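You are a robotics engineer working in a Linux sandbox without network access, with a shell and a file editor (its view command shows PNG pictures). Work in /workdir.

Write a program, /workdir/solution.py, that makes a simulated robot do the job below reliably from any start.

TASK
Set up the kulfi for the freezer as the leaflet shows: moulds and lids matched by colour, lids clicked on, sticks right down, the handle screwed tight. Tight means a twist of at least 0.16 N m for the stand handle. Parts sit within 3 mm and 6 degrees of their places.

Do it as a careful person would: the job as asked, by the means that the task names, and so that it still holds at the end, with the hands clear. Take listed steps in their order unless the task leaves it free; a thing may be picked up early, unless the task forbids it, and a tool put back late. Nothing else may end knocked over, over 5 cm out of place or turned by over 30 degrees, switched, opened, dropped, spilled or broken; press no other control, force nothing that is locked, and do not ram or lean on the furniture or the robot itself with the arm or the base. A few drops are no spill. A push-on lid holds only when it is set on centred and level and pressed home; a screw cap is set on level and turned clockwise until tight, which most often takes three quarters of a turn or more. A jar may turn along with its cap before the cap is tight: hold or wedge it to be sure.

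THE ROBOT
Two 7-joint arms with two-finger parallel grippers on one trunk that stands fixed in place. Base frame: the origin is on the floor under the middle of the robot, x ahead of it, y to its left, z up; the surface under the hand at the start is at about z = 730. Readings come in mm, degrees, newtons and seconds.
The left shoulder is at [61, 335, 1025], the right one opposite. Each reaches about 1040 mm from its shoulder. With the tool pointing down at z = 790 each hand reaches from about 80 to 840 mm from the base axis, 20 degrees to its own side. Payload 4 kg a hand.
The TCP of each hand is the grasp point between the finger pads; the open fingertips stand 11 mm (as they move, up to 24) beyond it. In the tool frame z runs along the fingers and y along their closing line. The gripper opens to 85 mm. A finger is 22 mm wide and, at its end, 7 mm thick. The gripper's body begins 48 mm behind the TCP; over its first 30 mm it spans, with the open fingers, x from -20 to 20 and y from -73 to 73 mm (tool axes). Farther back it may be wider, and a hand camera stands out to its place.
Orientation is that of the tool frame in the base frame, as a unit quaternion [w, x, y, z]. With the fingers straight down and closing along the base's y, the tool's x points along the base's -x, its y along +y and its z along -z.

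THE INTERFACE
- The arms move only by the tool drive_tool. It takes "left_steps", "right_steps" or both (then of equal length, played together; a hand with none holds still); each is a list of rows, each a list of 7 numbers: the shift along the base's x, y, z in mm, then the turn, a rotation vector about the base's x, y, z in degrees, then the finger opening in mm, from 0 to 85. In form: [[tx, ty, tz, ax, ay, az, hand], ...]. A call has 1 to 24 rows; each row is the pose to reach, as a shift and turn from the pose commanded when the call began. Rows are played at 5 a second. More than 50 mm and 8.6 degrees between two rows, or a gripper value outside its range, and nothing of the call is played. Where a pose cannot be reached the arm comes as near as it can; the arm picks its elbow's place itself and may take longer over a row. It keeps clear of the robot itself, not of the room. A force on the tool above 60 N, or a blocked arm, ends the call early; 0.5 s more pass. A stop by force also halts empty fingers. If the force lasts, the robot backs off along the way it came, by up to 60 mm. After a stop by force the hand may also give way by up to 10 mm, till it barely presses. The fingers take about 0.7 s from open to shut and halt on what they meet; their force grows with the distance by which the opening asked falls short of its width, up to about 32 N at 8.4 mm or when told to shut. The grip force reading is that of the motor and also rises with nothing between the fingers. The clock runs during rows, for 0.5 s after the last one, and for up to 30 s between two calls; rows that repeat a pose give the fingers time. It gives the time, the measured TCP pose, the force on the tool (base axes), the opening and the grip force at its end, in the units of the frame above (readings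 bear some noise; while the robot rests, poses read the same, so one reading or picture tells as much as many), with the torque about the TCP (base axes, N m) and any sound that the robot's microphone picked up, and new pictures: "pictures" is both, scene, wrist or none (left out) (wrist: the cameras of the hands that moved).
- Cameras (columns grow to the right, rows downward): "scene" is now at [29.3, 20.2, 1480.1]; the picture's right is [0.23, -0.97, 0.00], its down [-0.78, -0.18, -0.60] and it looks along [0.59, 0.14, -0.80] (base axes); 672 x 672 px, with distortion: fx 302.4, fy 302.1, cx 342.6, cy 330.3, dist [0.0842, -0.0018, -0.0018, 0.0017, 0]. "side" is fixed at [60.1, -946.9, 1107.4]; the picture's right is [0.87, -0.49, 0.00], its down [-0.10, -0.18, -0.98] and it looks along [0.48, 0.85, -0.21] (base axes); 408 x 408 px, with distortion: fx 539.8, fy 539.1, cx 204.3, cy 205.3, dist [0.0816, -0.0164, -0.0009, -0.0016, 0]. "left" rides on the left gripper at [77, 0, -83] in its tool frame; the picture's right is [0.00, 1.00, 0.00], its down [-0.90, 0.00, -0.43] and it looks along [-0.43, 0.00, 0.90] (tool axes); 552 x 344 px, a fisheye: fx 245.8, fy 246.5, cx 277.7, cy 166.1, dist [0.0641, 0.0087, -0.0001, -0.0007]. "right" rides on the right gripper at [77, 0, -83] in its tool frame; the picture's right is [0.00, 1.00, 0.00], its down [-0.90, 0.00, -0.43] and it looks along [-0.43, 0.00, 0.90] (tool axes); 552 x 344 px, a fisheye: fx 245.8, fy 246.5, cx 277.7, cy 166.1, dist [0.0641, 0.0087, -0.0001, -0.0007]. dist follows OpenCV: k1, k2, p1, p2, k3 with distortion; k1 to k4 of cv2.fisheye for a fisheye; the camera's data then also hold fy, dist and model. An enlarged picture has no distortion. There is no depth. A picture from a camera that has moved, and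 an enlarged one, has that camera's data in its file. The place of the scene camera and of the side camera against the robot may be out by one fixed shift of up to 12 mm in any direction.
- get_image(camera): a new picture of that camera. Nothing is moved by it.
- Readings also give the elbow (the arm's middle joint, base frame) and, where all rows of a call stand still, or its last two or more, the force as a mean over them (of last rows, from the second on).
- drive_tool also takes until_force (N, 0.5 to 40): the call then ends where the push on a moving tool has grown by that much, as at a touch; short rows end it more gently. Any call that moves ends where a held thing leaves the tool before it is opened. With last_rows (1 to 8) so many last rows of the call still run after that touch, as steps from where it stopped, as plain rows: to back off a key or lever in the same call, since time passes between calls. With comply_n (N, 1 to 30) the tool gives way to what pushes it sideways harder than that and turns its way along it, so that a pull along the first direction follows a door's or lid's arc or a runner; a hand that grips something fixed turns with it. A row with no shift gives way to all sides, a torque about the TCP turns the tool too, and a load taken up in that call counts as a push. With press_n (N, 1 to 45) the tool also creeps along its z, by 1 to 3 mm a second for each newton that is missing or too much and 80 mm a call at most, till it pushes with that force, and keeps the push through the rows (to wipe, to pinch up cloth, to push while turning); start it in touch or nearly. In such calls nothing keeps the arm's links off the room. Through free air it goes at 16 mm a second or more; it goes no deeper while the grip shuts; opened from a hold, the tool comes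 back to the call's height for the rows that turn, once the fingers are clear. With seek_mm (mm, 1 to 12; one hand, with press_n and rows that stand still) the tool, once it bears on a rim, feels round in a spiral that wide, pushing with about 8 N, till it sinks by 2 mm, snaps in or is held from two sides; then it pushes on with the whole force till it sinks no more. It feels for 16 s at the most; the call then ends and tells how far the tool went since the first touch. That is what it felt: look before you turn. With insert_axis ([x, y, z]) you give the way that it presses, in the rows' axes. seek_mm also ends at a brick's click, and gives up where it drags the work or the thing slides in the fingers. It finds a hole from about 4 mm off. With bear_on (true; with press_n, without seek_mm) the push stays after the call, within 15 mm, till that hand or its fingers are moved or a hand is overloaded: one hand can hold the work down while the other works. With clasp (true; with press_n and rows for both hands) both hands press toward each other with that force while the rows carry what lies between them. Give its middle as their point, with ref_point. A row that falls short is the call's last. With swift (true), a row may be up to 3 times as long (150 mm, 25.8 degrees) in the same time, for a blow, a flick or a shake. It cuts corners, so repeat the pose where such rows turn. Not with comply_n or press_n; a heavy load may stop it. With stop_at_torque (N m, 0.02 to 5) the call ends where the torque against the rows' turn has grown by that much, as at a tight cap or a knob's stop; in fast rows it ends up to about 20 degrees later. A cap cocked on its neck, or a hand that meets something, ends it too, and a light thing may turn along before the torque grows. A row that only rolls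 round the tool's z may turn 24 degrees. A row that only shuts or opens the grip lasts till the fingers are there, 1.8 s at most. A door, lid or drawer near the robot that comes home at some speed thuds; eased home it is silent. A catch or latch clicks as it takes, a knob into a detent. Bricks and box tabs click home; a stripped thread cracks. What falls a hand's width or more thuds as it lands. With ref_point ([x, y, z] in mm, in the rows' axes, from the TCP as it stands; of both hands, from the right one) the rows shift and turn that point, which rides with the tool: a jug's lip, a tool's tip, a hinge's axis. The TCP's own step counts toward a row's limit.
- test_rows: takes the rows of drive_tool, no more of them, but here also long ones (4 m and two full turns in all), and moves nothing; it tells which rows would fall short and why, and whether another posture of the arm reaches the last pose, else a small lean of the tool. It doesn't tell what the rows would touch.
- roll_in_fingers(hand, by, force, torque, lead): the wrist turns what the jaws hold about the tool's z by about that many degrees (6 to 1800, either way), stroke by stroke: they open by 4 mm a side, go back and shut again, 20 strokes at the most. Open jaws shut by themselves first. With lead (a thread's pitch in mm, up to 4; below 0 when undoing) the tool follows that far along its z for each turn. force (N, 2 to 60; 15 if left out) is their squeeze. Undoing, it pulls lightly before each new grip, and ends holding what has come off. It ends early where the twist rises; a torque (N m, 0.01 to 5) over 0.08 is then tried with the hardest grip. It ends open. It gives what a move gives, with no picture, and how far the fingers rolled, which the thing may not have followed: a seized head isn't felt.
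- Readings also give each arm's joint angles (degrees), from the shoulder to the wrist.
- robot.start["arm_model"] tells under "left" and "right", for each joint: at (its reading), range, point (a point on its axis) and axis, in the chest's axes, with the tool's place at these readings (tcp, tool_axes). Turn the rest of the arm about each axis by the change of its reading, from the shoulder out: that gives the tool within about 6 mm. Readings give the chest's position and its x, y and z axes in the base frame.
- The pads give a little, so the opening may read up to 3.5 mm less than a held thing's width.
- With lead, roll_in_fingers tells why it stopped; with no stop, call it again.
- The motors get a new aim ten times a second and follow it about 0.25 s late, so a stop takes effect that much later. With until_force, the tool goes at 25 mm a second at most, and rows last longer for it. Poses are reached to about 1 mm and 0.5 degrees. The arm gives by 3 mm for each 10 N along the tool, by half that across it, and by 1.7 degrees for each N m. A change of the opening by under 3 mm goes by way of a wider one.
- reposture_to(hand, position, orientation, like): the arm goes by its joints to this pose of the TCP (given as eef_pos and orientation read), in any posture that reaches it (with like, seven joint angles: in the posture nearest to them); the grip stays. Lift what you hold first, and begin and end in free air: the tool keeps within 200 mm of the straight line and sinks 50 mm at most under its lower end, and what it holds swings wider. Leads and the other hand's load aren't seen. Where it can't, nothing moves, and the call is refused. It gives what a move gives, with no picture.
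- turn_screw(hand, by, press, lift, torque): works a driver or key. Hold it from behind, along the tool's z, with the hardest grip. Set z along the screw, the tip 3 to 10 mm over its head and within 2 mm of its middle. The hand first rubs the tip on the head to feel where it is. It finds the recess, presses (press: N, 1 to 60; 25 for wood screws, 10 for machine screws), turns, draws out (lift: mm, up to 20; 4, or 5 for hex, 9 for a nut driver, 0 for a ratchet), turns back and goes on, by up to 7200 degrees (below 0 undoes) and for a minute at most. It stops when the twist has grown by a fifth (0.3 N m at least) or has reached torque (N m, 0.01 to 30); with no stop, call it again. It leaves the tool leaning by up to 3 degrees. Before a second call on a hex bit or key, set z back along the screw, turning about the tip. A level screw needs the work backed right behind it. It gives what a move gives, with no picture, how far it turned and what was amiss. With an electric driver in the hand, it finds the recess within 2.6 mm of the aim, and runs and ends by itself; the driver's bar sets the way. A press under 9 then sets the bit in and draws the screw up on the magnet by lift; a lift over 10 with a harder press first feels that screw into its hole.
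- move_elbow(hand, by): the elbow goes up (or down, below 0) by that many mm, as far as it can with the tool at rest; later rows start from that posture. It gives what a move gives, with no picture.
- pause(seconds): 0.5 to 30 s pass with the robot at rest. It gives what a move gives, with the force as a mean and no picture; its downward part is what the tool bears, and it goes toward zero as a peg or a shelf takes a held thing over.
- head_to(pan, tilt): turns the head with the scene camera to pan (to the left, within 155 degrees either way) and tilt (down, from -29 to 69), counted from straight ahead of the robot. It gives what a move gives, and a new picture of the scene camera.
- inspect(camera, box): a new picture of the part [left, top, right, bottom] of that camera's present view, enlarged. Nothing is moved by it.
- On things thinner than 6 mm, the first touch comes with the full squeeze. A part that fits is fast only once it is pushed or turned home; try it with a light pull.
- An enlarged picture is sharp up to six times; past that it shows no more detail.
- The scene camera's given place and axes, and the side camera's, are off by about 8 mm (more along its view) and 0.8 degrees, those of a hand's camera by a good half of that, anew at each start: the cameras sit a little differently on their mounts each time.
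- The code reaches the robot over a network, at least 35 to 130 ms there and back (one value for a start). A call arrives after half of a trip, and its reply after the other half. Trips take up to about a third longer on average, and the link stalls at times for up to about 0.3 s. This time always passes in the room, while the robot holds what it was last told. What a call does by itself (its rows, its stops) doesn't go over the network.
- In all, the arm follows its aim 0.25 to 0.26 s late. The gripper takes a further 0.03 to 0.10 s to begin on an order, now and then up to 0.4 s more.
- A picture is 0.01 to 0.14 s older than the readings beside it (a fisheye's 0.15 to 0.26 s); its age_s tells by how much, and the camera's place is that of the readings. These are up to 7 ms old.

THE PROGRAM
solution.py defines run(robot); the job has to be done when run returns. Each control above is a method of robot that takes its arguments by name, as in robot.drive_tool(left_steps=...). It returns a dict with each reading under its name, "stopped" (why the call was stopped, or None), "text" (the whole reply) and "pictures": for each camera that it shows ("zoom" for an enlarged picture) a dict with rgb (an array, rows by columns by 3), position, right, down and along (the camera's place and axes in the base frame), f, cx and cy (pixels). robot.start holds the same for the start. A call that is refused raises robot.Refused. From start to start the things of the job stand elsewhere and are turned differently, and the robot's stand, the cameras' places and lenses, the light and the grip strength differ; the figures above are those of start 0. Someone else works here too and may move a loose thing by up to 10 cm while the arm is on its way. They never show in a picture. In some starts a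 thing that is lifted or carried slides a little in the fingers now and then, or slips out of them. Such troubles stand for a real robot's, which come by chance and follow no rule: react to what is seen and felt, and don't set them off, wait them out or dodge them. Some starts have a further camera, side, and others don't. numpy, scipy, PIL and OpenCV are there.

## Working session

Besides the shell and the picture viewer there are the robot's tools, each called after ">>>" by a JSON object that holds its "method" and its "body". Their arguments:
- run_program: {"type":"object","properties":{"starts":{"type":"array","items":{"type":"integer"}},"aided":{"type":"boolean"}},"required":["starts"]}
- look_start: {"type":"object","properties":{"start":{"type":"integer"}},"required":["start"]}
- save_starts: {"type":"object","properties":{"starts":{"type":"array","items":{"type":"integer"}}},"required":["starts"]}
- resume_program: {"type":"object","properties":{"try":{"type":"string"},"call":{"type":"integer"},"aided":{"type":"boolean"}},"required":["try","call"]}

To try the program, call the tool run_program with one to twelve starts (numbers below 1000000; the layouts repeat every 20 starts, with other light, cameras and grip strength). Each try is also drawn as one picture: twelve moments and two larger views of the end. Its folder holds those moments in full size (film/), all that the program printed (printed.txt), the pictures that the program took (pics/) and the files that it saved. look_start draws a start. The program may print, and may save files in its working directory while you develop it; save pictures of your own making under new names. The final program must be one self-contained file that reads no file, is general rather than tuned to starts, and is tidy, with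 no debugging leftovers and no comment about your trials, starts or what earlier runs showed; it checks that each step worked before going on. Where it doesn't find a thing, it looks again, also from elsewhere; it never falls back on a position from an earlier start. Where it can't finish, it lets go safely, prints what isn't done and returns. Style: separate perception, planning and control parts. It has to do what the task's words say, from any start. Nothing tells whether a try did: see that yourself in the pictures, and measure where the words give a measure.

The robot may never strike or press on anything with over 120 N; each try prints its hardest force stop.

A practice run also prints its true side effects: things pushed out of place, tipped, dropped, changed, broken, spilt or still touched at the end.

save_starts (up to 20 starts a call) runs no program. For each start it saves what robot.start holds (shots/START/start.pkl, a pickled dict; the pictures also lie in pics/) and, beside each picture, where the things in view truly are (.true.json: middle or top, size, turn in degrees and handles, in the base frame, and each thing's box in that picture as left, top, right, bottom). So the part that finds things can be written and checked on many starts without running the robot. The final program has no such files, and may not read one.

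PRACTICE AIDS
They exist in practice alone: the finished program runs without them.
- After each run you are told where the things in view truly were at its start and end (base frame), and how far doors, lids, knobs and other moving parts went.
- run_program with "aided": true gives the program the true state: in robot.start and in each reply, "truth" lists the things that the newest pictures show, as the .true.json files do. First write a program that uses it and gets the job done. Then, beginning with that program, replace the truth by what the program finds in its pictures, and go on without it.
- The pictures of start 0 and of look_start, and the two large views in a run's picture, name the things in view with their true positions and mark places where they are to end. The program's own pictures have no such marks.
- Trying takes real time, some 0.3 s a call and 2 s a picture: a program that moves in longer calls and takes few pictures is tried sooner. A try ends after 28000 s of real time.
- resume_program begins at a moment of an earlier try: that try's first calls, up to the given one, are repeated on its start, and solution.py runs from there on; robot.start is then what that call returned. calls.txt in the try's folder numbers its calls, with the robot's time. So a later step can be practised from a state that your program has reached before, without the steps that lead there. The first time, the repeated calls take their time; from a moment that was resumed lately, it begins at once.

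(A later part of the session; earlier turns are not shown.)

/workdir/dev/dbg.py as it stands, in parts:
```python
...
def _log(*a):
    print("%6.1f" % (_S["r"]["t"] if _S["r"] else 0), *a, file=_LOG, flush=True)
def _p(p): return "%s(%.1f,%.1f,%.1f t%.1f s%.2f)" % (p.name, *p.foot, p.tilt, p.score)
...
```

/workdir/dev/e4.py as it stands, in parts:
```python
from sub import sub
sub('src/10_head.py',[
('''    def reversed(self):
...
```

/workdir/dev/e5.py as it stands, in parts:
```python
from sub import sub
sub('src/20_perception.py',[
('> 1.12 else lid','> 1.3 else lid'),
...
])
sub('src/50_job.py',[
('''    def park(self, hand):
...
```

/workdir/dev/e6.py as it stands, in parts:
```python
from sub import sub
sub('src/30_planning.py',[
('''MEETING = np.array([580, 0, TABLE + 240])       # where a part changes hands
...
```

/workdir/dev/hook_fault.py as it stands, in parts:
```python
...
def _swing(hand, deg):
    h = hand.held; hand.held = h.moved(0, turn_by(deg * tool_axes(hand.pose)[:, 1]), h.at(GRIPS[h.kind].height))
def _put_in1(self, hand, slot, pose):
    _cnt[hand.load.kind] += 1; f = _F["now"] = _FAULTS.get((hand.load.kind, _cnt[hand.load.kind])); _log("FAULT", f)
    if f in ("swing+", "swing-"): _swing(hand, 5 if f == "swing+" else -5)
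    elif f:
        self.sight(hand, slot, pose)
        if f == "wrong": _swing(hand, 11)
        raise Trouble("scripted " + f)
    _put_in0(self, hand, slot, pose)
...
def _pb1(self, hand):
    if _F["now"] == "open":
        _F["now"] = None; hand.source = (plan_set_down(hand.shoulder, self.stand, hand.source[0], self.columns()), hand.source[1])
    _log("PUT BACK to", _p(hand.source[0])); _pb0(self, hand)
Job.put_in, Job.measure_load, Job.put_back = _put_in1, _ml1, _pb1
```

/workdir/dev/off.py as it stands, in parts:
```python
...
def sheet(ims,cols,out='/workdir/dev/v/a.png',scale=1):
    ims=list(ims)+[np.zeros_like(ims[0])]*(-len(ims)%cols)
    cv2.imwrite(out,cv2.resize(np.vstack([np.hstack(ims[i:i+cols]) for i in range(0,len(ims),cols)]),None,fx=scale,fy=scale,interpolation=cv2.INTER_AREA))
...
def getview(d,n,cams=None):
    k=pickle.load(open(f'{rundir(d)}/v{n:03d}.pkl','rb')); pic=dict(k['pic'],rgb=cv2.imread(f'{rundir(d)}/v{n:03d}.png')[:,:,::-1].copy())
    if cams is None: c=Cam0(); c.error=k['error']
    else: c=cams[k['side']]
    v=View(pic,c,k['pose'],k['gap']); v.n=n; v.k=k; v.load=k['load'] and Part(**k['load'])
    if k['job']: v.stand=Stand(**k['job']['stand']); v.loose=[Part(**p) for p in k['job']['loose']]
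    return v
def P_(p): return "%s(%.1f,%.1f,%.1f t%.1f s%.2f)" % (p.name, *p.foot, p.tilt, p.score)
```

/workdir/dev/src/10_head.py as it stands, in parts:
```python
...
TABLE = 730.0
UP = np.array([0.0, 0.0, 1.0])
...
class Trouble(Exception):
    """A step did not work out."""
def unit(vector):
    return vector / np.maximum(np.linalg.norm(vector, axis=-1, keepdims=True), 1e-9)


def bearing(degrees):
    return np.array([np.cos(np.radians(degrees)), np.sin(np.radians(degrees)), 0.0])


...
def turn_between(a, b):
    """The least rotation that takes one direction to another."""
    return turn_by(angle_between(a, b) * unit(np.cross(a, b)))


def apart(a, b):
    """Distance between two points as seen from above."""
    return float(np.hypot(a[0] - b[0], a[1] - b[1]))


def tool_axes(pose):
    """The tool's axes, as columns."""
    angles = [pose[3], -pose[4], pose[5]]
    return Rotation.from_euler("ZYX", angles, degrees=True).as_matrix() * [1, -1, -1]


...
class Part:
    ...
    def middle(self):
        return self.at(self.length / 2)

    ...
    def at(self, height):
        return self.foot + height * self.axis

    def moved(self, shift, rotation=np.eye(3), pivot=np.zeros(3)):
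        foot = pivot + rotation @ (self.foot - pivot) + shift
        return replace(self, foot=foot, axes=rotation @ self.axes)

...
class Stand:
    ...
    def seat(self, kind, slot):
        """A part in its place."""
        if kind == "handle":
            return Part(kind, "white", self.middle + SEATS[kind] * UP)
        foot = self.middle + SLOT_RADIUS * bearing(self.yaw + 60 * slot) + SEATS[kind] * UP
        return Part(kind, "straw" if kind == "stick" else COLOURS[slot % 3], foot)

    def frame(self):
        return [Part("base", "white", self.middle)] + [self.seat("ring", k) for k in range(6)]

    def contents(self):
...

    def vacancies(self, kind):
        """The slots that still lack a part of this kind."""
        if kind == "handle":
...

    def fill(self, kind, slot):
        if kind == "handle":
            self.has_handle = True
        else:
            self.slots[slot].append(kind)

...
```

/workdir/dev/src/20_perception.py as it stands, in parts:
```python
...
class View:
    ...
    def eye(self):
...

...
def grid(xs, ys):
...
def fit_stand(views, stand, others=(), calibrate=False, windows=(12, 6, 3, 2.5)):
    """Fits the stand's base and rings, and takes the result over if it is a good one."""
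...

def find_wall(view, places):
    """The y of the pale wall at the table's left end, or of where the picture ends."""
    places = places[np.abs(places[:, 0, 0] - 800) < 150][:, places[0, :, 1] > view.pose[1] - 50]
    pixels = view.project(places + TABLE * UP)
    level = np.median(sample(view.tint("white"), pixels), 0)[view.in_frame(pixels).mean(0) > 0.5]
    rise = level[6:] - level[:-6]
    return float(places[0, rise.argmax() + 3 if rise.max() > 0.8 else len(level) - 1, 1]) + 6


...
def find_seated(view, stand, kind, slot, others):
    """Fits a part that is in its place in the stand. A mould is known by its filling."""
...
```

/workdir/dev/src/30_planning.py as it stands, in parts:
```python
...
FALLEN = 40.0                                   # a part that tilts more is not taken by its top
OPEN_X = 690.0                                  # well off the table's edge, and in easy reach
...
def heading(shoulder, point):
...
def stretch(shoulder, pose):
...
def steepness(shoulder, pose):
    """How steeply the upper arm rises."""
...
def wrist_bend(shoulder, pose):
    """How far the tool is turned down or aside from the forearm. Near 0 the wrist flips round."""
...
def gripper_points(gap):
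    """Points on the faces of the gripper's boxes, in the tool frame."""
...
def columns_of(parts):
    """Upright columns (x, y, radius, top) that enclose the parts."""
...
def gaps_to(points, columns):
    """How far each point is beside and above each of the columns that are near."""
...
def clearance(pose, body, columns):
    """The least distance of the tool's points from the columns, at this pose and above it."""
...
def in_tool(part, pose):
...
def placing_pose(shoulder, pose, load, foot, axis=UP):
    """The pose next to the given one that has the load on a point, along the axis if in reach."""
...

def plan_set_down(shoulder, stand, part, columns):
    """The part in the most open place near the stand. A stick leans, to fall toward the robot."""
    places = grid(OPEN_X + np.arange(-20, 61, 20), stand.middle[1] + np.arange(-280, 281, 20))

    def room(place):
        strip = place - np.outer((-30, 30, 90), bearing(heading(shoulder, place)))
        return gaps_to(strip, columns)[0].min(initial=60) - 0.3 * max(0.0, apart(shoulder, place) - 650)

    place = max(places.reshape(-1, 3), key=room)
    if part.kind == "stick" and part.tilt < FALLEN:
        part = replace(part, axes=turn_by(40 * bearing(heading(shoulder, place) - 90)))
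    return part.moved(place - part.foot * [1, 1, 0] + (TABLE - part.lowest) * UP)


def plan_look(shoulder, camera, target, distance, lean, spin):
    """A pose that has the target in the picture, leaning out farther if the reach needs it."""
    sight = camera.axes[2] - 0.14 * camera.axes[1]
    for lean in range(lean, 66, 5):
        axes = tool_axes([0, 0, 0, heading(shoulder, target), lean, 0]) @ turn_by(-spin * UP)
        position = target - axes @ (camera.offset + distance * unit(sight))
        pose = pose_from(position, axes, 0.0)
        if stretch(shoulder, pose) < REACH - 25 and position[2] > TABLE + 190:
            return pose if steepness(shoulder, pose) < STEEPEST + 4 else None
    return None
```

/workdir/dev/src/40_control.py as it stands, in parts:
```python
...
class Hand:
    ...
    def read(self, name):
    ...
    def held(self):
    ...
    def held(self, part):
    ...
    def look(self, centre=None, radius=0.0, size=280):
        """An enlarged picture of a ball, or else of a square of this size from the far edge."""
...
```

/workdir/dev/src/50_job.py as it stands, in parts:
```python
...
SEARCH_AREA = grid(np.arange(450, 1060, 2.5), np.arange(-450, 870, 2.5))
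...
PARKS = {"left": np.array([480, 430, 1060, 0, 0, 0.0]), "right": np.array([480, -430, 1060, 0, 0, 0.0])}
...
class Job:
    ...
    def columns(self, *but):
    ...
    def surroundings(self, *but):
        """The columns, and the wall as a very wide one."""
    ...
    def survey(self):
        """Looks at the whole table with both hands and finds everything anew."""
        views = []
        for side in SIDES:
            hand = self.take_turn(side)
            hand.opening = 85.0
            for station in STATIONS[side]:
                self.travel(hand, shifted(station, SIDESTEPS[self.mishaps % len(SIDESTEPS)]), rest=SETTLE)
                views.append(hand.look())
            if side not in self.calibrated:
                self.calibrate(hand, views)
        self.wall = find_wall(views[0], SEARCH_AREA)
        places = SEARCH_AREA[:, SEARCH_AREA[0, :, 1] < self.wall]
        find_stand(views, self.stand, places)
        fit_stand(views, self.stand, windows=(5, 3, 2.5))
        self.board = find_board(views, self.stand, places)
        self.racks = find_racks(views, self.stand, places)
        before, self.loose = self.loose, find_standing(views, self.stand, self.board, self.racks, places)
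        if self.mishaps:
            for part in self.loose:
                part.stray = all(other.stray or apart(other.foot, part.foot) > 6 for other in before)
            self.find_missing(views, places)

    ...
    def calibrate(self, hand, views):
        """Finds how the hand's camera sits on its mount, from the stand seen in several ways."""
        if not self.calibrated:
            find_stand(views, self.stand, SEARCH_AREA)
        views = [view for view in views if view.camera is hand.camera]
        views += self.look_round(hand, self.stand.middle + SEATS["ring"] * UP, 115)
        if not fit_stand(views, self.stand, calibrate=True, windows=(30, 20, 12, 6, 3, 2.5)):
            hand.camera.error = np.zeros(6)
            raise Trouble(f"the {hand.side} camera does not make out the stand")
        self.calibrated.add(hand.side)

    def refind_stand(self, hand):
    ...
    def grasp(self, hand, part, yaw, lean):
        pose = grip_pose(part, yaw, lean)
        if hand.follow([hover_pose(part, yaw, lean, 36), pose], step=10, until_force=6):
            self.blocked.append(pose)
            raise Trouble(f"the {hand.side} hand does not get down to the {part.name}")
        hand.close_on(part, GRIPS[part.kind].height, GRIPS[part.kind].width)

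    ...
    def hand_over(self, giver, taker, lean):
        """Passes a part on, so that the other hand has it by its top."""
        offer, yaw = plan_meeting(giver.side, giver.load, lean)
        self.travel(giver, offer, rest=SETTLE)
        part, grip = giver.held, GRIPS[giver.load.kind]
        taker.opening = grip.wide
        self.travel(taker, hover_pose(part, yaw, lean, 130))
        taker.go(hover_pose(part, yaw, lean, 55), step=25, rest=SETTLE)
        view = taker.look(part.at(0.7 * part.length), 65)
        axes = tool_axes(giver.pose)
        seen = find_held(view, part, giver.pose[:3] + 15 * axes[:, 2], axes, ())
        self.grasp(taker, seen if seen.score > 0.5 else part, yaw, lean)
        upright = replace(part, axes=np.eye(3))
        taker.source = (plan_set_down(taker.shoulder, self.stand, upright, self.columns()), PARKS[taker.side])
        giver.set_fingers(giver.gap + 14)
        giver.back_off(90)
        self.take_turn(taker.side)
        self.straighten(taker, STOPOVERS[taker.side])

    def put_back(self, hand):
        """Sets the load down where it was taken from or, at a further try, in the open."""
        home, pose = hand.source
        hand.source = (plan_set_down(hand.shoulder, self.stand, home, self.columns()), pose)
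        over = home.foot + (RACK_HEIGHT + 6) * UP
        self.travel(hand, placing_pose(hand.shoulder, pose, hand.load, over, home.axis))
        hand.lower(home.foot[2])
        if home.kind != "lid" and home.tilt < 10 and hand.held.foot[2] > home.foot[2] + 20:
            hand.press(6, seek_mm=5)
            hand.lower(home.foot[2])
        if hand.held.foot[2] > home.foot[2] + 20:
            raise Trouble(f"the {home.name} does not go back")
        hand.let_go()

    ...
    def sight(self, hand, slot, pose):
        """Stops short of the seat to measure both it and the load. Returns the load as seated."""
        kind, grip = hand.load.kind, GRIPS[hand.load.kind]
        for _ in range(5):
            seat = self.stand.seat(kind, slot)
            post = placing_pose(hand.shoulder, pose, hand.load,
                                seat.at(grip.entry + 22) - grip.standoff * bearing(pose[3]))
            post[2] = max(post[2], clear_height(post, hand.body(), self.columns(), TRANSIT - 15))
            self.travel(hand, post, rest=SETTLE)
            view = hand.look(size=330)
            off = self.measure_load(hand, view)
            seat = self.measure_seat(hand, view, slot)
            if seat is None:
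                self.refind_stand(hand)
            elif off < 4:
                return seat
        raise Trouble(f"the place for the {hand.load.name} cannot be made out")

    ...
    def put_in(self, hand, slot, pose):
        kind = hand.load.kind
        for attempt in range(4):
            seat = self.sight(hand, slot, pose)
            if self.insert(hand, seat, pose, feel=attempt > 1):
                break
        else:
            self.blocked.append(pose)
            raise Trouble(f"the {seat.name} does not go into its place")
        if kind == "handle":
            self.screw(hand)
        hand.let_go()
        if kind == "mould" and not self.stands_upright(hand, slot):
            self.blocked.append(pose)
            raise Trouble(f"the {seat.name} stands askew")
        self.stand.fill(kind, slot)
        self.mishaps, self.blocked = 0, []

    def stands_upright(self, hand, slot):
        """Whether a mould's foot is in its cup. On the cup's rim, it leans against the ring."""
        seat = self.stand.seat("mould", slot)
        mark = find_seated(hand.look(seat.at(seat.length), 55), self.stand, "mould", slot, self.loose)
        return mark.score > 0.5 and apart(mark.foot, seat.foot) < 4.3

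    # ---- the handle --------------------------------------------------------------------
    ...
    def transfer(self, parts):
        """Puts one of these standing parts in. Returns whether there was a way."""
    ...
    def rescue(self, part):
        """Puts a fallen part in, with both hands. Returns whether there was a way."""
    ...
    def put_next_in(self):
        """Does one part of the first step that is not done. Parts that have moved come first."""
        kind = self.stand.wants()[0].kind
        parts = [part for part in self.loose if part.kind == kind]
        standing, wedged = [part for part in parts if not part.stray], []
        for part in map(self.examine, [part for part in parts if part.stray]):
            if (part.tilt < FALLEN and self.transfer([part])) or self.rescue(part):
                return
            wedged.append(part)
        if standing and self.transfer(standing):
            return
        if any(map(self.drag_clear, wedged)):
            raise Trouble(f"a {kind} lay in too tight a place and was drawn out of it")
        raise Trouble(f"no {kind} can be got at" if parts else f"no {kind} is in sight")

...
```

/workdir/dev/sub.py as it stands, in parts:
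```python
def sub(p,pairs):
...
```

View /workdir/dev/v/a.png

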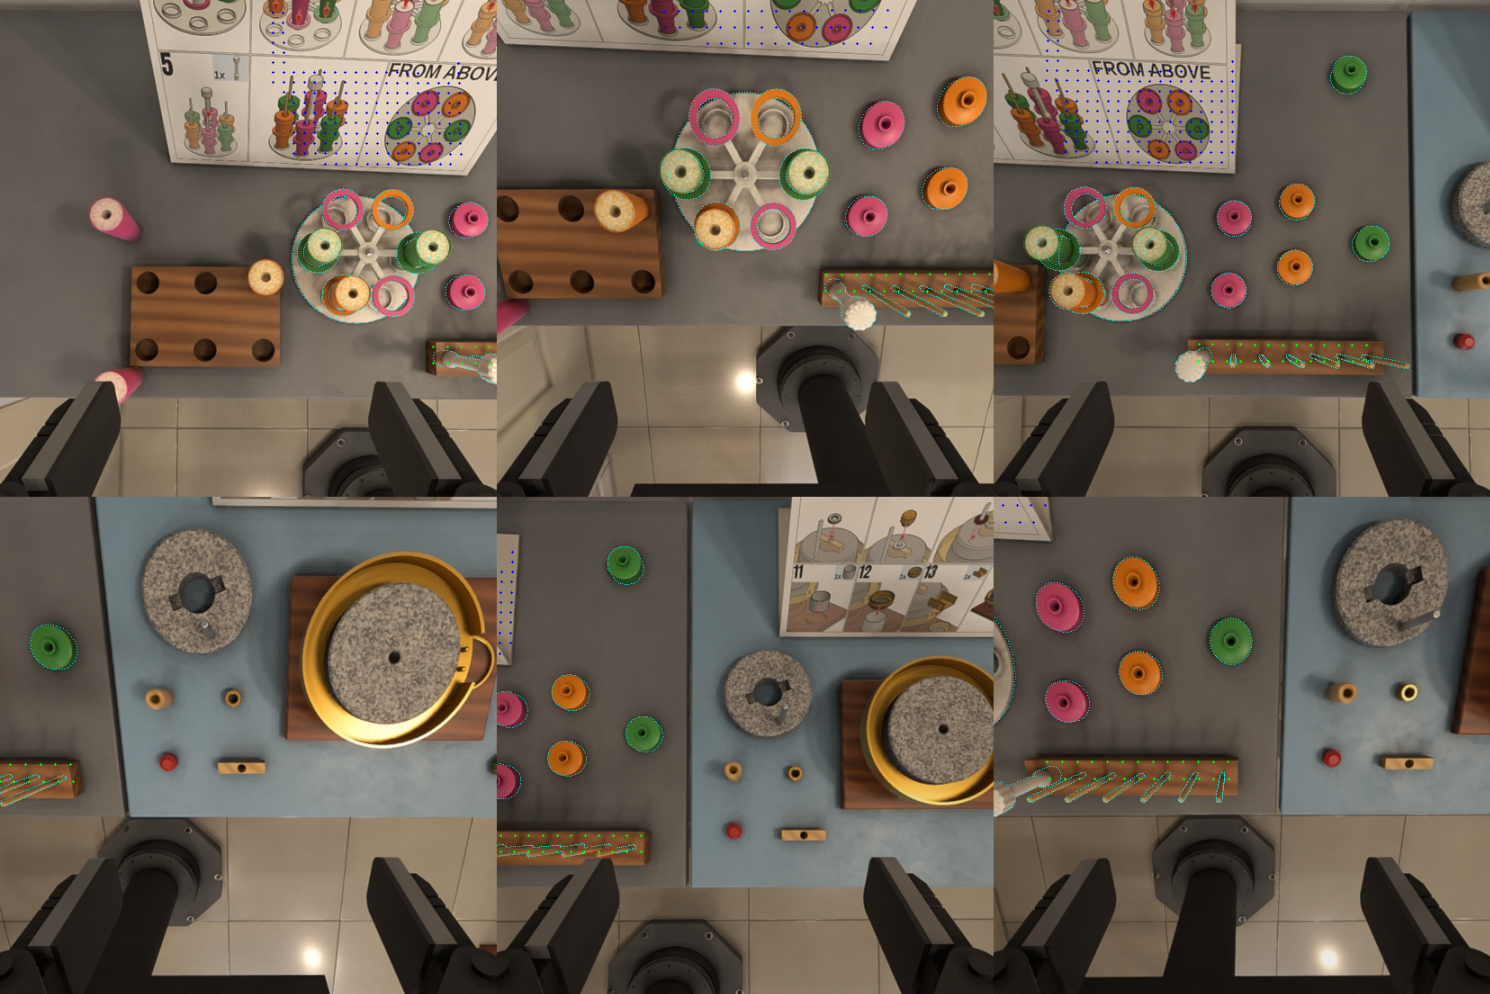

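```bash
cd /workdir/dev; cat > /tmp/p.py <<'E'
from sub import sub
sub('src/20_perception.py',[
('''def find_wall(view, places):''','''def find_wall(view, stand, places):'''),
('''[:, places[0, :, 1] > view.pose[1] - 50]
''','''[:, places[0, :, 1] > stand.middle[1] + 380]
'''),
])
s=open('src/30_planning.py').read()
a=s.index('def plan_set_down'); b=s.index('def plan_look')
s=s[:a]+'''def plan_set_down(shoulder, stand, load, body, columns, blocked):
    """A place for a load in the open: the part there, and the hand's pose. A stick is left to fall."""
    places = grid(OPEN_X + np.arange(-40, 101, 20), stand.middle[1] + np.arange(-320, 441, 20))
    best = (np.inf, None)
    for place in places.reshape(-1, 3):
        pose = np.r_[place, heading(shoulder, place), 0, 0]
        part = load.moved(0, tool_axes(pose))
        if part.tilt < 60:
            part = part.moved(0, turn_between(part.axis, UP - (part.kind == "stick") * bearing(pose[3])))
        part = part.moved(place - part.middle * [1, 1, 0] + (TABLE - part.lowest) * UP)
        pose = placing_pose(shoulder, pose, load, part.foot, part.axis)
        line = part.at(np.linspace(0, 1.4 * part.length, 8)[:, None])
        room = min(gaps_to(line, columns)[0].min(initial=70) - part.radius, 2 * clearance(pose, body, columns))
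        cost = 0.05 * abs(place[0] - OPEN_X) + 0.5 * max(0.0, stretch(shoulder, pose) - 670) - room
        cost += 10 * any(apart(pose, other) < 50 for other in blocked)
        if cost < best[0]:
            best = (cost, (part, pose))
    return best[1]


'''+s[b:]
open('src/30_planning.py','w').write(s)
sub('src/10_head.py',[
('''    def fill(self, kind, slot):''','''    def slot_under(self, part):
        """The vacant slot in which this part sits as it should, if there is one."""
        seats = {slot: self.seat(part.kind, slot) for slot in self.vacancies(part.kind)}
        return next((slot for slot, seat in seats.items() if seat.name == part.name and part.tilt < 2.5
                     and np.linalg.norm(seat.middle - part.middle) < 3), None)

    def fill(self, kind, slot):'''),
])
sub('src/50_job.py',[
('''        self.wall = find_wall(views[0], SEARCH_AREA)
''',''),
('''        self.calibrated.add(hand.side)
''','''        if hand.side == "left":
            self.wall = find_wall(views[0], self.stand, SEARCH_AREA)
        self.calibrated.add(hand.side)
'''),
('''        upright = replace(part, axes=np.eye(3))
        taker.source = (plan_set_down(taker.shoulder, self.stand, upright, self.columns()), PARKS[taker.side])
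''','''        taker.source = None
'''),
('''        home, pose = hand.source
        hand.source = (plan_set_down(hand.shoulder, self.stand, home, self.columns()), pose)
''','''        home, pose = hand.source or plan_set_down(hand.shoulder, self.stand, hand.load, hand.body(),
                                                  self.surroundings(), self.blocked)
        hand.source = None
'''),
('''            raise Trouble(f"the {home.name} does not go back")
''','''            self.blocked.append(pose)
            raise Trouble(f"the {home.name} cannot be set down there")
'''),
('''        self.stand.fill(kind, slot)
        self.mishaps, self.blocked = 0, []

''','''        self.tick_off(kind, slot)

    def tick_off(self, kind, slot):
        self.stand.fill(kind, slot)
        self.mishaps, self.blocked = 0, []

'''),
('''        seat = self.stand.seat("mould", slot)
        mark = find_seated(hand.look(seat.at(seat.length), 55), self.stand, "mould", slot, self.loose)
        return mark.score > 0.5 and apart(mark.foot, seat.foot) < 4.3
''','''        view = hand.look(size=330)
        fit_stand([view], self.stand, [self.stand.seat("mould", slot)])
        mark = find_seated(view, self.stand, "mould", slot, self.loose)
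        return mark.score > 0.5 and apart(mark.foot, self.stand.seat("mould", slot).foot) < 4.3
'''),
('''            if (part.tilt < FALLEN and self.transfer([part])) or self.rescue(part):
''','''            if kind == "mould" and self.stand.slot_under(part) is not None:
                self.loose.remove(part)
                return self.tick_off(kind, self.stand.slot_under(part))
            if (part.tilt < FALLEN and self.transfer([part])) or self.rescue(part):
'''),
])
sub('hook_fault.py',[('''hand.source = (plan_set_down(hand.shoulder, self.stand, hand.source[0], self.columns()), hand.source[1])''','''hand.source = None'''),
('''_log("PUT BACK to", _p(hand.source[0]));''','''_log("PUT BACK to", hand.source and _p(hand.source[0]));'''),
('''    if f in ("swing+", "swing-"): _swing(hand, 5 if f == "swing+" else -5)
''','''    if f in ("swing+", "swing-"):
        _swing(hand, 4.2 if f == "swing+" else -4.2); hand.held = hand.held.moved(2.3 * tool_axes(hand.pose)[:, 0] * (1 if f == "swing+" else -1) - 2.5 * UP)
'''),
])
E
./py /tmp/p.py; awk 'length>110{print FILENAME": "FNR}' src/*.py; cat > t32.py <<'E'
from off import *
import os
sh={'left':np.array([61,335,1025.]),'right':np.array([61,-335,1025.])}
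ims=[]
for r,n in (('036_start41',71),('036_start45',44),('035_start45',71),('035_start45',30),('035_start41',105),('030_start34',52)):
    v=getview(r,n); j=v.k['job']; 
    if v.load is None: print(r,n,'no load'); continue
    load=in_tool(v.load,v.pose)
    rims=[load.at(h)+load.radius*load.axes@bearing(a) for h in np.linspace(0,load.length,6) for a in range(0,360,30)]
    body=np.r_[gripper_points(v.gap),rims]
    cols=np.r_[columns_of(v.stand.frame()+v.stand.contents()+v.loose),j['board'],j.get('racks',np.zeros((0,4)))]
    if r=='036_start41': cols=np.r_[cols,getview(r,60).k['job']['racks'],columns_of(getview(r,60).loose)]
    im=np.full((450,900,3),255,np.uint8); T=lambda p:(int(550-(p[1]-v.stand.middle[1])),int(900-p[0]))
    for c in cols: cv2.circle(im,T(c),int(c[2]),(150,150,150),1)
    for s,col in (('left',(255,0,0)),('right',(0,0,255))):
        t=time.time(); part,pose=plan_set_down(sh[s],v.stand,load,body,cols,[])
        print(r,n,s,P_(part),np.round(pose),'stretch %.0f bend %.0f steep %.0f  %.1f s'%(stretch(sh[s],pose),wrist_bend(sh[s],pose),steepness(sh[s],pose),time.time()-t))
        cv2.line(im,T(part.foot),T(part.at(part.length)),col,2); cv2.circle(im,T(part.foot),int(part.radius),col,2)
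    ims.append(im)
sheet(ims,2,scale=.7)
E
./py t32.py
```

```text
src/30_planning.py: 464
036_start41 71 left orange mould(690.0,679.5,730.0 t0.0 s0.67) [689. 679. 820.  29.  15.   0.] stretch 643 bend 50 steep 33  0.8 s
036_start41 71 right orange mould(650.0,-60.5,730.0 t0.0 s0.67) [649. -61. 820.  25.  15.   0.] stretch 577 bend 39 steep 42  1.7 s
036_start45 44 left pink mould(690.0,471.1,730.0 t0.0 s0.73) [689. 471. 819.  12.  15.  -0.] stretch 571 bend 38 steep 42  1.2 s
036_start45 44 right pink mould(750.0,-168.9,730.0 t0.0 s0.73) [ 749. -169.  819.   14.   15.   -0.] stretch 635 bend 48 steep 34  1.5 s
035_start45 71 left stick(732.7,512.7,731.1 t45.0 s0.99) [646. 490. 814.  15.  73.  -0.] stretch 332 bend -85 steep 26  1.5 s
035_start45 71 right stick(813.6,-211.4,731.1 t45.0 s0.99) [ 725. -226.  814.    9.   73.    0.] stretch 396 bend -72 steep 28  1.4 s
035_start45 30 left pink lid(690.0,481.1,730.0 t0.0 s1.00) [688. 481. 755.  13.  15.  -0.] stretch 565 bend 31 steep 36  1.0 s
035_start45 30 right pink lid(690.0,-238.9,730.0 t0.0 s1.00) [ 688. -239.  755.    9.   15.    0.] stretch 555 bend 29 steep 37  1.2 s
035_start41 105 left handle(690.0,73.5,730.0 t0.0 s0.74) [690.  74. 850. -23.   5.   0.] stretch 667 bend 67 steep 33  0.7 s
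035_start41 105 right handle(690.0,-66.5,730.0 t0.0 s0.74) [690. -67. 850.  23.   5.   0.] stretch 670 bend 68 steep 32  1.2 s
030_start34 52 left stick(731.3,589.8,731.1 t45.0 s0.99) [647. 558. 813.  21.  73.  -0.] stretch 352 bend -81 steep 27  0.8 s
030_start34 52 right stick(789.9,13.1,731.1 t45.0 s0.99) [708. -26. 813.  26.  73.  -0.] stretch 438 bend -65 steep 27  0.9 s
```

View /workdir/dev/v/a.png

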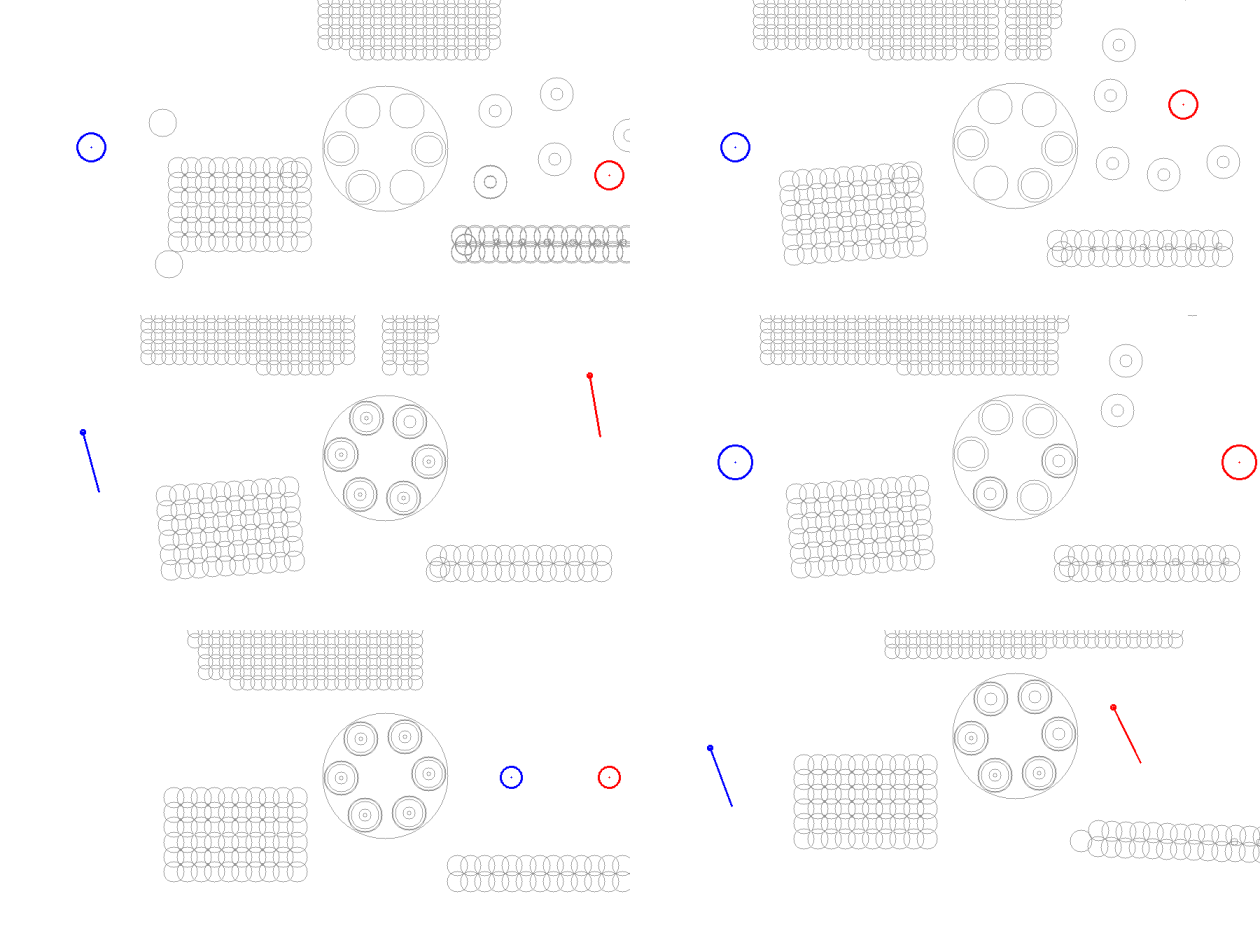

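```bash
cd /workdir/dev; cat > /tmp/p.py <<'E'
from sub import sub
sub('src/30_planning.py',[
('''            part = part.moved(0, turn_between(part.axis, UP - (part.kind == "stick") * bearing(pose[3])))
''','''            slant = 0.4 if part.kind == "stick" else 0.0
            part = part.moved(0, turn_between(part.axis, UP - slant * bearing(pose[3])))
'''),
('''        line = part.at(np.linspace(0, 1.4 * part.length, 8)[:, None])
        room = min(gaps_to(line, columns)[0].min(initial=70) - part.radius, 2 * clearance(pose, body, columns))
        cost = 0.05 * abs(place[0] - OPEN_X) + 0.5 * max(0.0, stretch(shoulder, pose) - 670) - room
''','''        line = part.foot + np.outer(np.linspace(0, part.length, 8), unit(part.axis * [1, 1, 0.01]))
        room = gaps_to(line, columns)[0].min(initial=70) - part.radius
        cost = 0.05 * abs(line[4, 0] - OPEN_X) - min(room, 2 * clearance(pose, body, columns))
        cost += max(0.0, stretch(shoulder, pose) - 680) + max(0.0, 25 - wrist_bend(shoulder, pose))
'''),
('''OPEN_X + np.arange(-40, 101, 20)''','''OPEN_X + np.arange(-40, 141, 20)'''),
])
E
./py /tmp/p.py; awk 'length>110{print FILENAME": "FNR}' src/*.py; ./py t32.py | grep stick; ./py sim1.py | tail -2;  ./build.sh dev/hook_fault.py
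```

```text
035_start45 71 left stick(828.4,-252.7,730.2 t21.8 s0.99) [ 789. -222.  842.  -37.   50.   -0.] stretch 680 bend 16 steep 20  1.9 s
035_start45 71 right stick(852.0,-71.2,730.2 t21.8 s0.99) [805. -87. 842.  18.  50.   0.] stretch 548 bend -8 steep 37  1.7 s
030_start34 52 left stick(849.4,-178.6,730.2 t21.8 s0.99) [ 807. -151.  842.  -33.   50.   -0.] stretch 653 bend 10 steep 25  1.4 s
030_start34 52 right stick(811.2,3.6,730.2 t21.8 s0.99) [765. -17. 842.  24.  50.   0.] stretch 536 bend -10 steep 38  1.7 s
Done. The handle is tightened to 0.50 N m.
258 1947
```

>>> {"method": "run_program", "body": {"starts": [45,41], "aided": true}}

```text
start 45: the program ran to its end; ended at 954 s after 321 calls; force stops 0; side effects: kulfi mould2 on the floor; picture: runs/037_start45/film.png
truly, at the start (base frame, mm): kulfi stand middle [697.0, 81.0, 764.0], turned -94.0 degrees; green kulfi mould middle [739.0, 378.0, 774.0], turned -12.0 degrees; kulfi stick middle [543.0, -39.0, 798.0], turned -89.0 degrees; orange kulfi mould middle [555.0, 220.0, 779.0], turned -85.0 degrees; kulfi stick middle [544.0, -75.0, 798.0], turned -89.0 degrees; pink kulfi mould middle [600.0, 461.0, 774.0], turned 126.0 degrees; kulfi stick middle [544.0, -111.0, 798.0], turned -89.0 degrees; green kulfi mould middle [549.0, 298.0, 779.0], turned -85.0 degrees; kulfi stick middle [545.0, -147.0, 798.0], turned -89.0 degrees; orange kulfi mould middle [645.0, 227.0, 779.0], turned -85.0 degrees; kulfi stick middle [545.0, -183.0, 798.0], turned -89.0 degrees; pink kulfi mould middle [737.0, 498.0, 774.0], turned 51.0 degrees; kulfi stick middle [546.0, -219.0, 798.0], turned -89.0 degrees; green mould lid middle [668.0, -226.0, 739.0], turned -59.0 degrees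; orange mould lid middle [650.0, -142.0, 739.0], turned -173.0 degrees; pink mould lid middle [763.0, -65.0, 739.0], turned 175.0 degrees
truly, at the end (base frame, mm): kulfi stand middle [696.0, 81.0, 764.0], turned -94.0 degrees; green kulfi mould middle [699.0, 143.0, 779.0], turned 105.0 degrees; kulfi stick middle [543.0, -39.0, 798.0], turned -89.0 degrees; orange kulfi mould middle [642.0, 115.0, 779.0], turned -96.0 degrees; kulfi stick middle [544.0, -75.0, 798.0], turned -89.0 degrees; pink kulfi mould middle [278.0, 647.0, 17.0], turned 174.0 degrees; kulfi stick middle [544.0, -111.0, 798.0], turned -89.0 degrees; green kulfi mould middle [693.0, 18.0, 779.0], turned -93.0 degrees; kulfi stick middle [545.0, -147.0, 798.0], turned -89.0 degrees; orange kulfi mould middle [748.0, 46.0, 779.0], turned -98.0 degrees; kulfi stick middle [545.0, -183.0, 798.0], turned -89.0 degrees; pink kulfi mould middle [752.0, 108.0, 779.0], turned 19.0 degrees; kulfi stick middle [546.0, -219.0, 798.0], turned -89.0 degrees; green mould lid middle [668.0, -226.0, 739.0], turned -59.0 degrees; orange mould lid middle [650.0, -142.0, 739.0], turned -173.0 degrees; pink mould lid middle [763.0, -65.0, 739.0], turned 175.0 degrees
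Mishap: the green mould slipped out of the left hand
Mishap: the orange mould stands askew
Mishap: scripted open
Mishap: the pink mould slipped out of the left hand
Mishap: no mould is in sight
Mishap: no mould is in sight
Mishap: no mould is in sight
Mishap: no mould is in sight
Mishap: no mould is in sight
Mishap: no mould is in sight
Not done: 1 x pink mould, 2 x green lid, 2 x orange lid, 2 x pink lid, 6 x stick, 1 x handle

start 41: the program ran to its end; ended at 1743 s after 667 calls; force stops 0; side effects: none; picture: runs/037_start41/film.png
truly, at the start (base frame, mm): kulfi stand middle [690.0, 253.0, 764.0], turned -87.0 degrees; green kulfi mould middle [753.0, 452.0, 774.0], turned -180.0 degrees; kulfi stick middle [552.0, 100.0, 798.0], turned -90.0 degrees; orange kulfi mould middle [517.0, 408.0, 774.0], turned -79.0 degrees; kulfi stick middle [552.0, 65.0, 798.0], turned -90.0 degrees; pink kulfi mould middle [521.0, 568.0, 774.0], turned 178.0 degrees; kulfi stick middle [552.0, 28.0, 798.0], turned -90.0 degrees; green kulfi mould middle [560.0, 468.0, 779.0], turned -90.0 degrees; kulfi stick middle [551.0, -8.0, 798.0], turned -90.0 degrees; orange kulfi mould middle [650.0, 390.0, 779.0], turned -90.0 degrees; kulfi stick middle [551.0, -44.0, 798.0], turned -90.0 degrees; pink kulfi mould middle [724.0, 577.0, 774.0], turned 75.0 degrees; kulfi stick middle [551.0, -80.0, 798.0], turned -90.0 degrees; green mould lid middle [706.0, -91.0, 739.0], turned 165.0 degrees; orange mould lid middle [672.0, 17.0, 739.0], turned 147.0 degrees; pink mould lid middle [741.0, 101.0, 739.0], turned 163.0 degrees
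truly, at the end (base frame, mm): kulfi stand middle [693.0, 253.0, 764.0], turned -88.0 degrees; green kulfi mould middle [694.0, 190.0, 779.0], turned 74.0 degrees; kulfi stick middle [747.0, 223.0, 822.0], turned -33.0 degrees; orange kulfi mould middle [637.0, 283.0, 779.0], turned -94.0 degrees; kulfi stick middle [744.0, 286.0, 822.0], turned -65.0 degrees; pink kulfi mould middle [639.0, 219.0, 779.0], turned 103.0 degrees; kulfi stick middle [640.0, 219.0, 822.0], turned -39.0 degrees; green kulfi mould middle [691.0, 315.0, 779.0], turned -107.0 degrees; kulfi stick middle [691.0, 315.0, 822.0], turned -27.0 degrees; orange kulfi mould middle [747.0, 223.0, 779.0], turned -45.0 degrees; kulfi stick middle [636.0, 283.0, 822.0], turned -144.0 degrees; pink kulfi mould middle [745.0, 286.0, 779.0], turned 46.0 degrees; kulfi stick middle [693.0, 190.0, 822.0], turned -42.0 degrees; green mould lid middle [694.0, 190.0, 823.0], turned -178.0 degrees; orange mould lid middle [747.0, 223.0, 823.0], turned 174.0 degrees; pink mould lid middle [745.0, 286.0, 823.0], turned 97.0 degrees
Mishap: the green mould slipped out of the left hand
Mishap: the green mould is no longer where it was seen
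Mishap: the green mould stands askew
Mishap: scripted open
Mishap: the pink mould slipped out of the left hand
Mishap: scripted open
Mishap: scripted home
Mishap: scripted wrong
Mishap: the stick slipped out of the right hand
Mishap: scripted open
Done. The handle is tightened to 0.51 N m.
```

```bash
cd /workdir/dev; cat > t33.py <<'E'
import re,glob,os,numpy as np
for d in sorted(glob.glob('/workdir/runs/0[123]*')):
    if not os.path.exists(d+'/log.txt'): continue
    r=os.path.basename(d); L=open(d+'/log.txt').read().split('\n')
    prev=None; stand=''
    for i,l in enumerate(L):
        m=re.search(r'<< survey stand \[(.*?)\]',l)
        if m: stand=np.array(m[1].split(),float)[:2].round()
        m=re.search(r'drive (.) (\d+) .*?-> \[(.*?)\] miss \[(.*?)\]',l)
        if not m: continue
        p=np.array(m[3].split(),float)
        if 'the held thing left' in l:
            what=next((re.search(r'Trouble the (.*) slipped',x)[1] for x in L[i:i+3] if 'slipped' in x),'?')
            tr=[t for x in L[i-2:i+14] if 'TRUTH' in x for t in re.findall(r'(\w* ?\w+)\((\S+) y\S+ t(\d+)\)',x) if what.split()[-1] in t[0]]
            print(r,l.split()[0],what,'from',prev[:3].round(),'at',p[:3].round(),'goal',(p[:3]+np.array(m[4].split(),float)).round(),re.search(r'row \d+',l)[0],'/',m[2],'stand',stand,'->',[t[1]+' t'+t[2] for t in tr[-1:]])
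        prev=p
E
./py t33.py | sed 's/\. */ /g; s/  */ /g' | cut -c1-200
```

```text
Traceback (most recent call last):
  File "/workdir/dev/t33.py", line 13, in <module>
    what=next((re.search(r'Trouble the (.*) slipped',x)[1] for x in L[i:i+3] if 'slipped' in x),'?')
  File "/workdir/dev/t33.py", line 13, in <genexpr>
    what=next((re.search(r'Trouble the (.*) slipped',x)[1] for x in L[i:i+3] if 'slipped' in x),'?')
               ~~~~~~~~~~~~~~~~~~~~~~~~~~~~~~~~~~~~~~~~^^^
TypeError: 'NoneType' object is not subscriptable
```

```bash
cd /workdir/dev; sed -i "s/what=next((re.search(r'Trouble the (.\*) slipped',x)\[1\] for x in L\[i:i+3\] if 'slipped' in x),'?')/what=next((m_[1] for m_ in (re.search(r'Trouble the (.*) slipped',x) for x in L[i:i+3]) if m_),'?')/" t33.py; ./py t33.py | sed 's/\. */ /g; s/  */ /g' | cut -c1-200
```

```text
025_start31 162 5 ? from [710 420 854 ] at [716 373 963 ] goal [730 171 947 ] row 7 / 15 stand [715 137 ] -> []
028_start31 114 6 green mould from [760 327 855 ] at [705 239 964 ] goal [680 208 948 ] row 9 / 13 stand [715 137 ] -> ['781,304,747 t85']
030_start37 268 2 pink lid from [641 -33 756 ] at [625 22 900 ] goal [582 141 884 ] row 8 / 15 stand [690 140 ] -> []
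030_start38 294 9 orange lid from [714 -44 755 ] at [710 29 898 ] goal [706 185 883 ] row 9 / 16 stand [715 207 ] -> []
030_start39 231 8 pink mould from [787 588 854 ] at [761 534 964 ] goal [607 245 947 ] row 7 / 19 stand [690 240 ] -> ['795,559,747 t85']
031_start7 198 3 green mould from [728 383 787 ] at [710 362 919 ] goal [588 165 932 ] row 8 / 24 stand [689 89 ] -> ['727,383,774 t180']
031_start7 270 3 orange mould from [724 241 854 ] at [606 149 962 ] goal [593 138 947 ] row 9 / 13 stand [690 89 ] -> ['703,321,747 t85']
032_start4 363 5 pink mould from [615 681 789 ] at [613 631 920 ] goal [611 151 923 ] row 8 / 24 stand [732 189 ] -> ['599,636,747 t85']
033_start13 202 8 ? from [732 414 759 ] at [732 414 790 ] goal [732 414 789 ] row 5 / 5 stand [690 140 ] -> []
033_start13 289 9 ? from [729 409 760 ] at [729 409 790 ] goal [729 409 790 ] row 5 / 5 stand [690 140 ] -> []
035_start41 112 3 green mould from [753 452 854 ] at [730 392 962 ] goal [648 200 948 ] row 7 / 16 stand [691 253 ] -> ['749,458,774 t0']
035_start41 456 9 pink mould from [726 576 857 ] at [719 500 963 ] goal [698 290 949 ] row 8 / 16 stand [690 253 ] -> ['719,617,747 t85']
035_start45 560 5 stick from [ 542 -183 894 ] at [ 736 118 1032 ] goal [738 114 980 ] row 15 / 17 stand [697 82 ] -> ['654,10,738 t90']
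036_start41 541 2 orange mould from [630 290 824 ] at [629 292 859 ] goal [630 291 858 ] row 6 / 6 stand [687 260 ] -> ['632,290,779 t0']
036_start45 107 3 orange mould from [552 219 862 ] at [593 122 962 ] goal [607 88 947 ] row 9 / 13 stand [697 82 ] -> ['612,-163,17 t85']
037_start41 116 6 green mould from [754 452 854 ] at [664 238 966 ] goal [647 201 951 ] row 12 / 16 stand [691 253 ] -> ['730,344,772 t38']
037_start41 612 8 pink mould from [521 568 819 ] at [521 568 853 ] goal [521 568 854 ] row 6 / 6 stand [691 253 ] -> []
037_start41 1305 8 stick from [678 2 786 ] at [670 3 940 ] goal [578 -26 941 ] row 7 / 24 stand [691 253 ] -> ['670,5,733 t90']
037_start45 140 2 green mould from [738 379 852 ] at [652 38 959 ] goal [651 39 945 ] row 15 / 17 stand [697 82 ] -> ['675,73,801 t84']
037_start45 618 7 pink mould from [599 461 854 ] at [600 425 962 ] goal [613 91 947 ] row 7 / 18 stand [696 81 ] -> ['278,647,17 t85']
```

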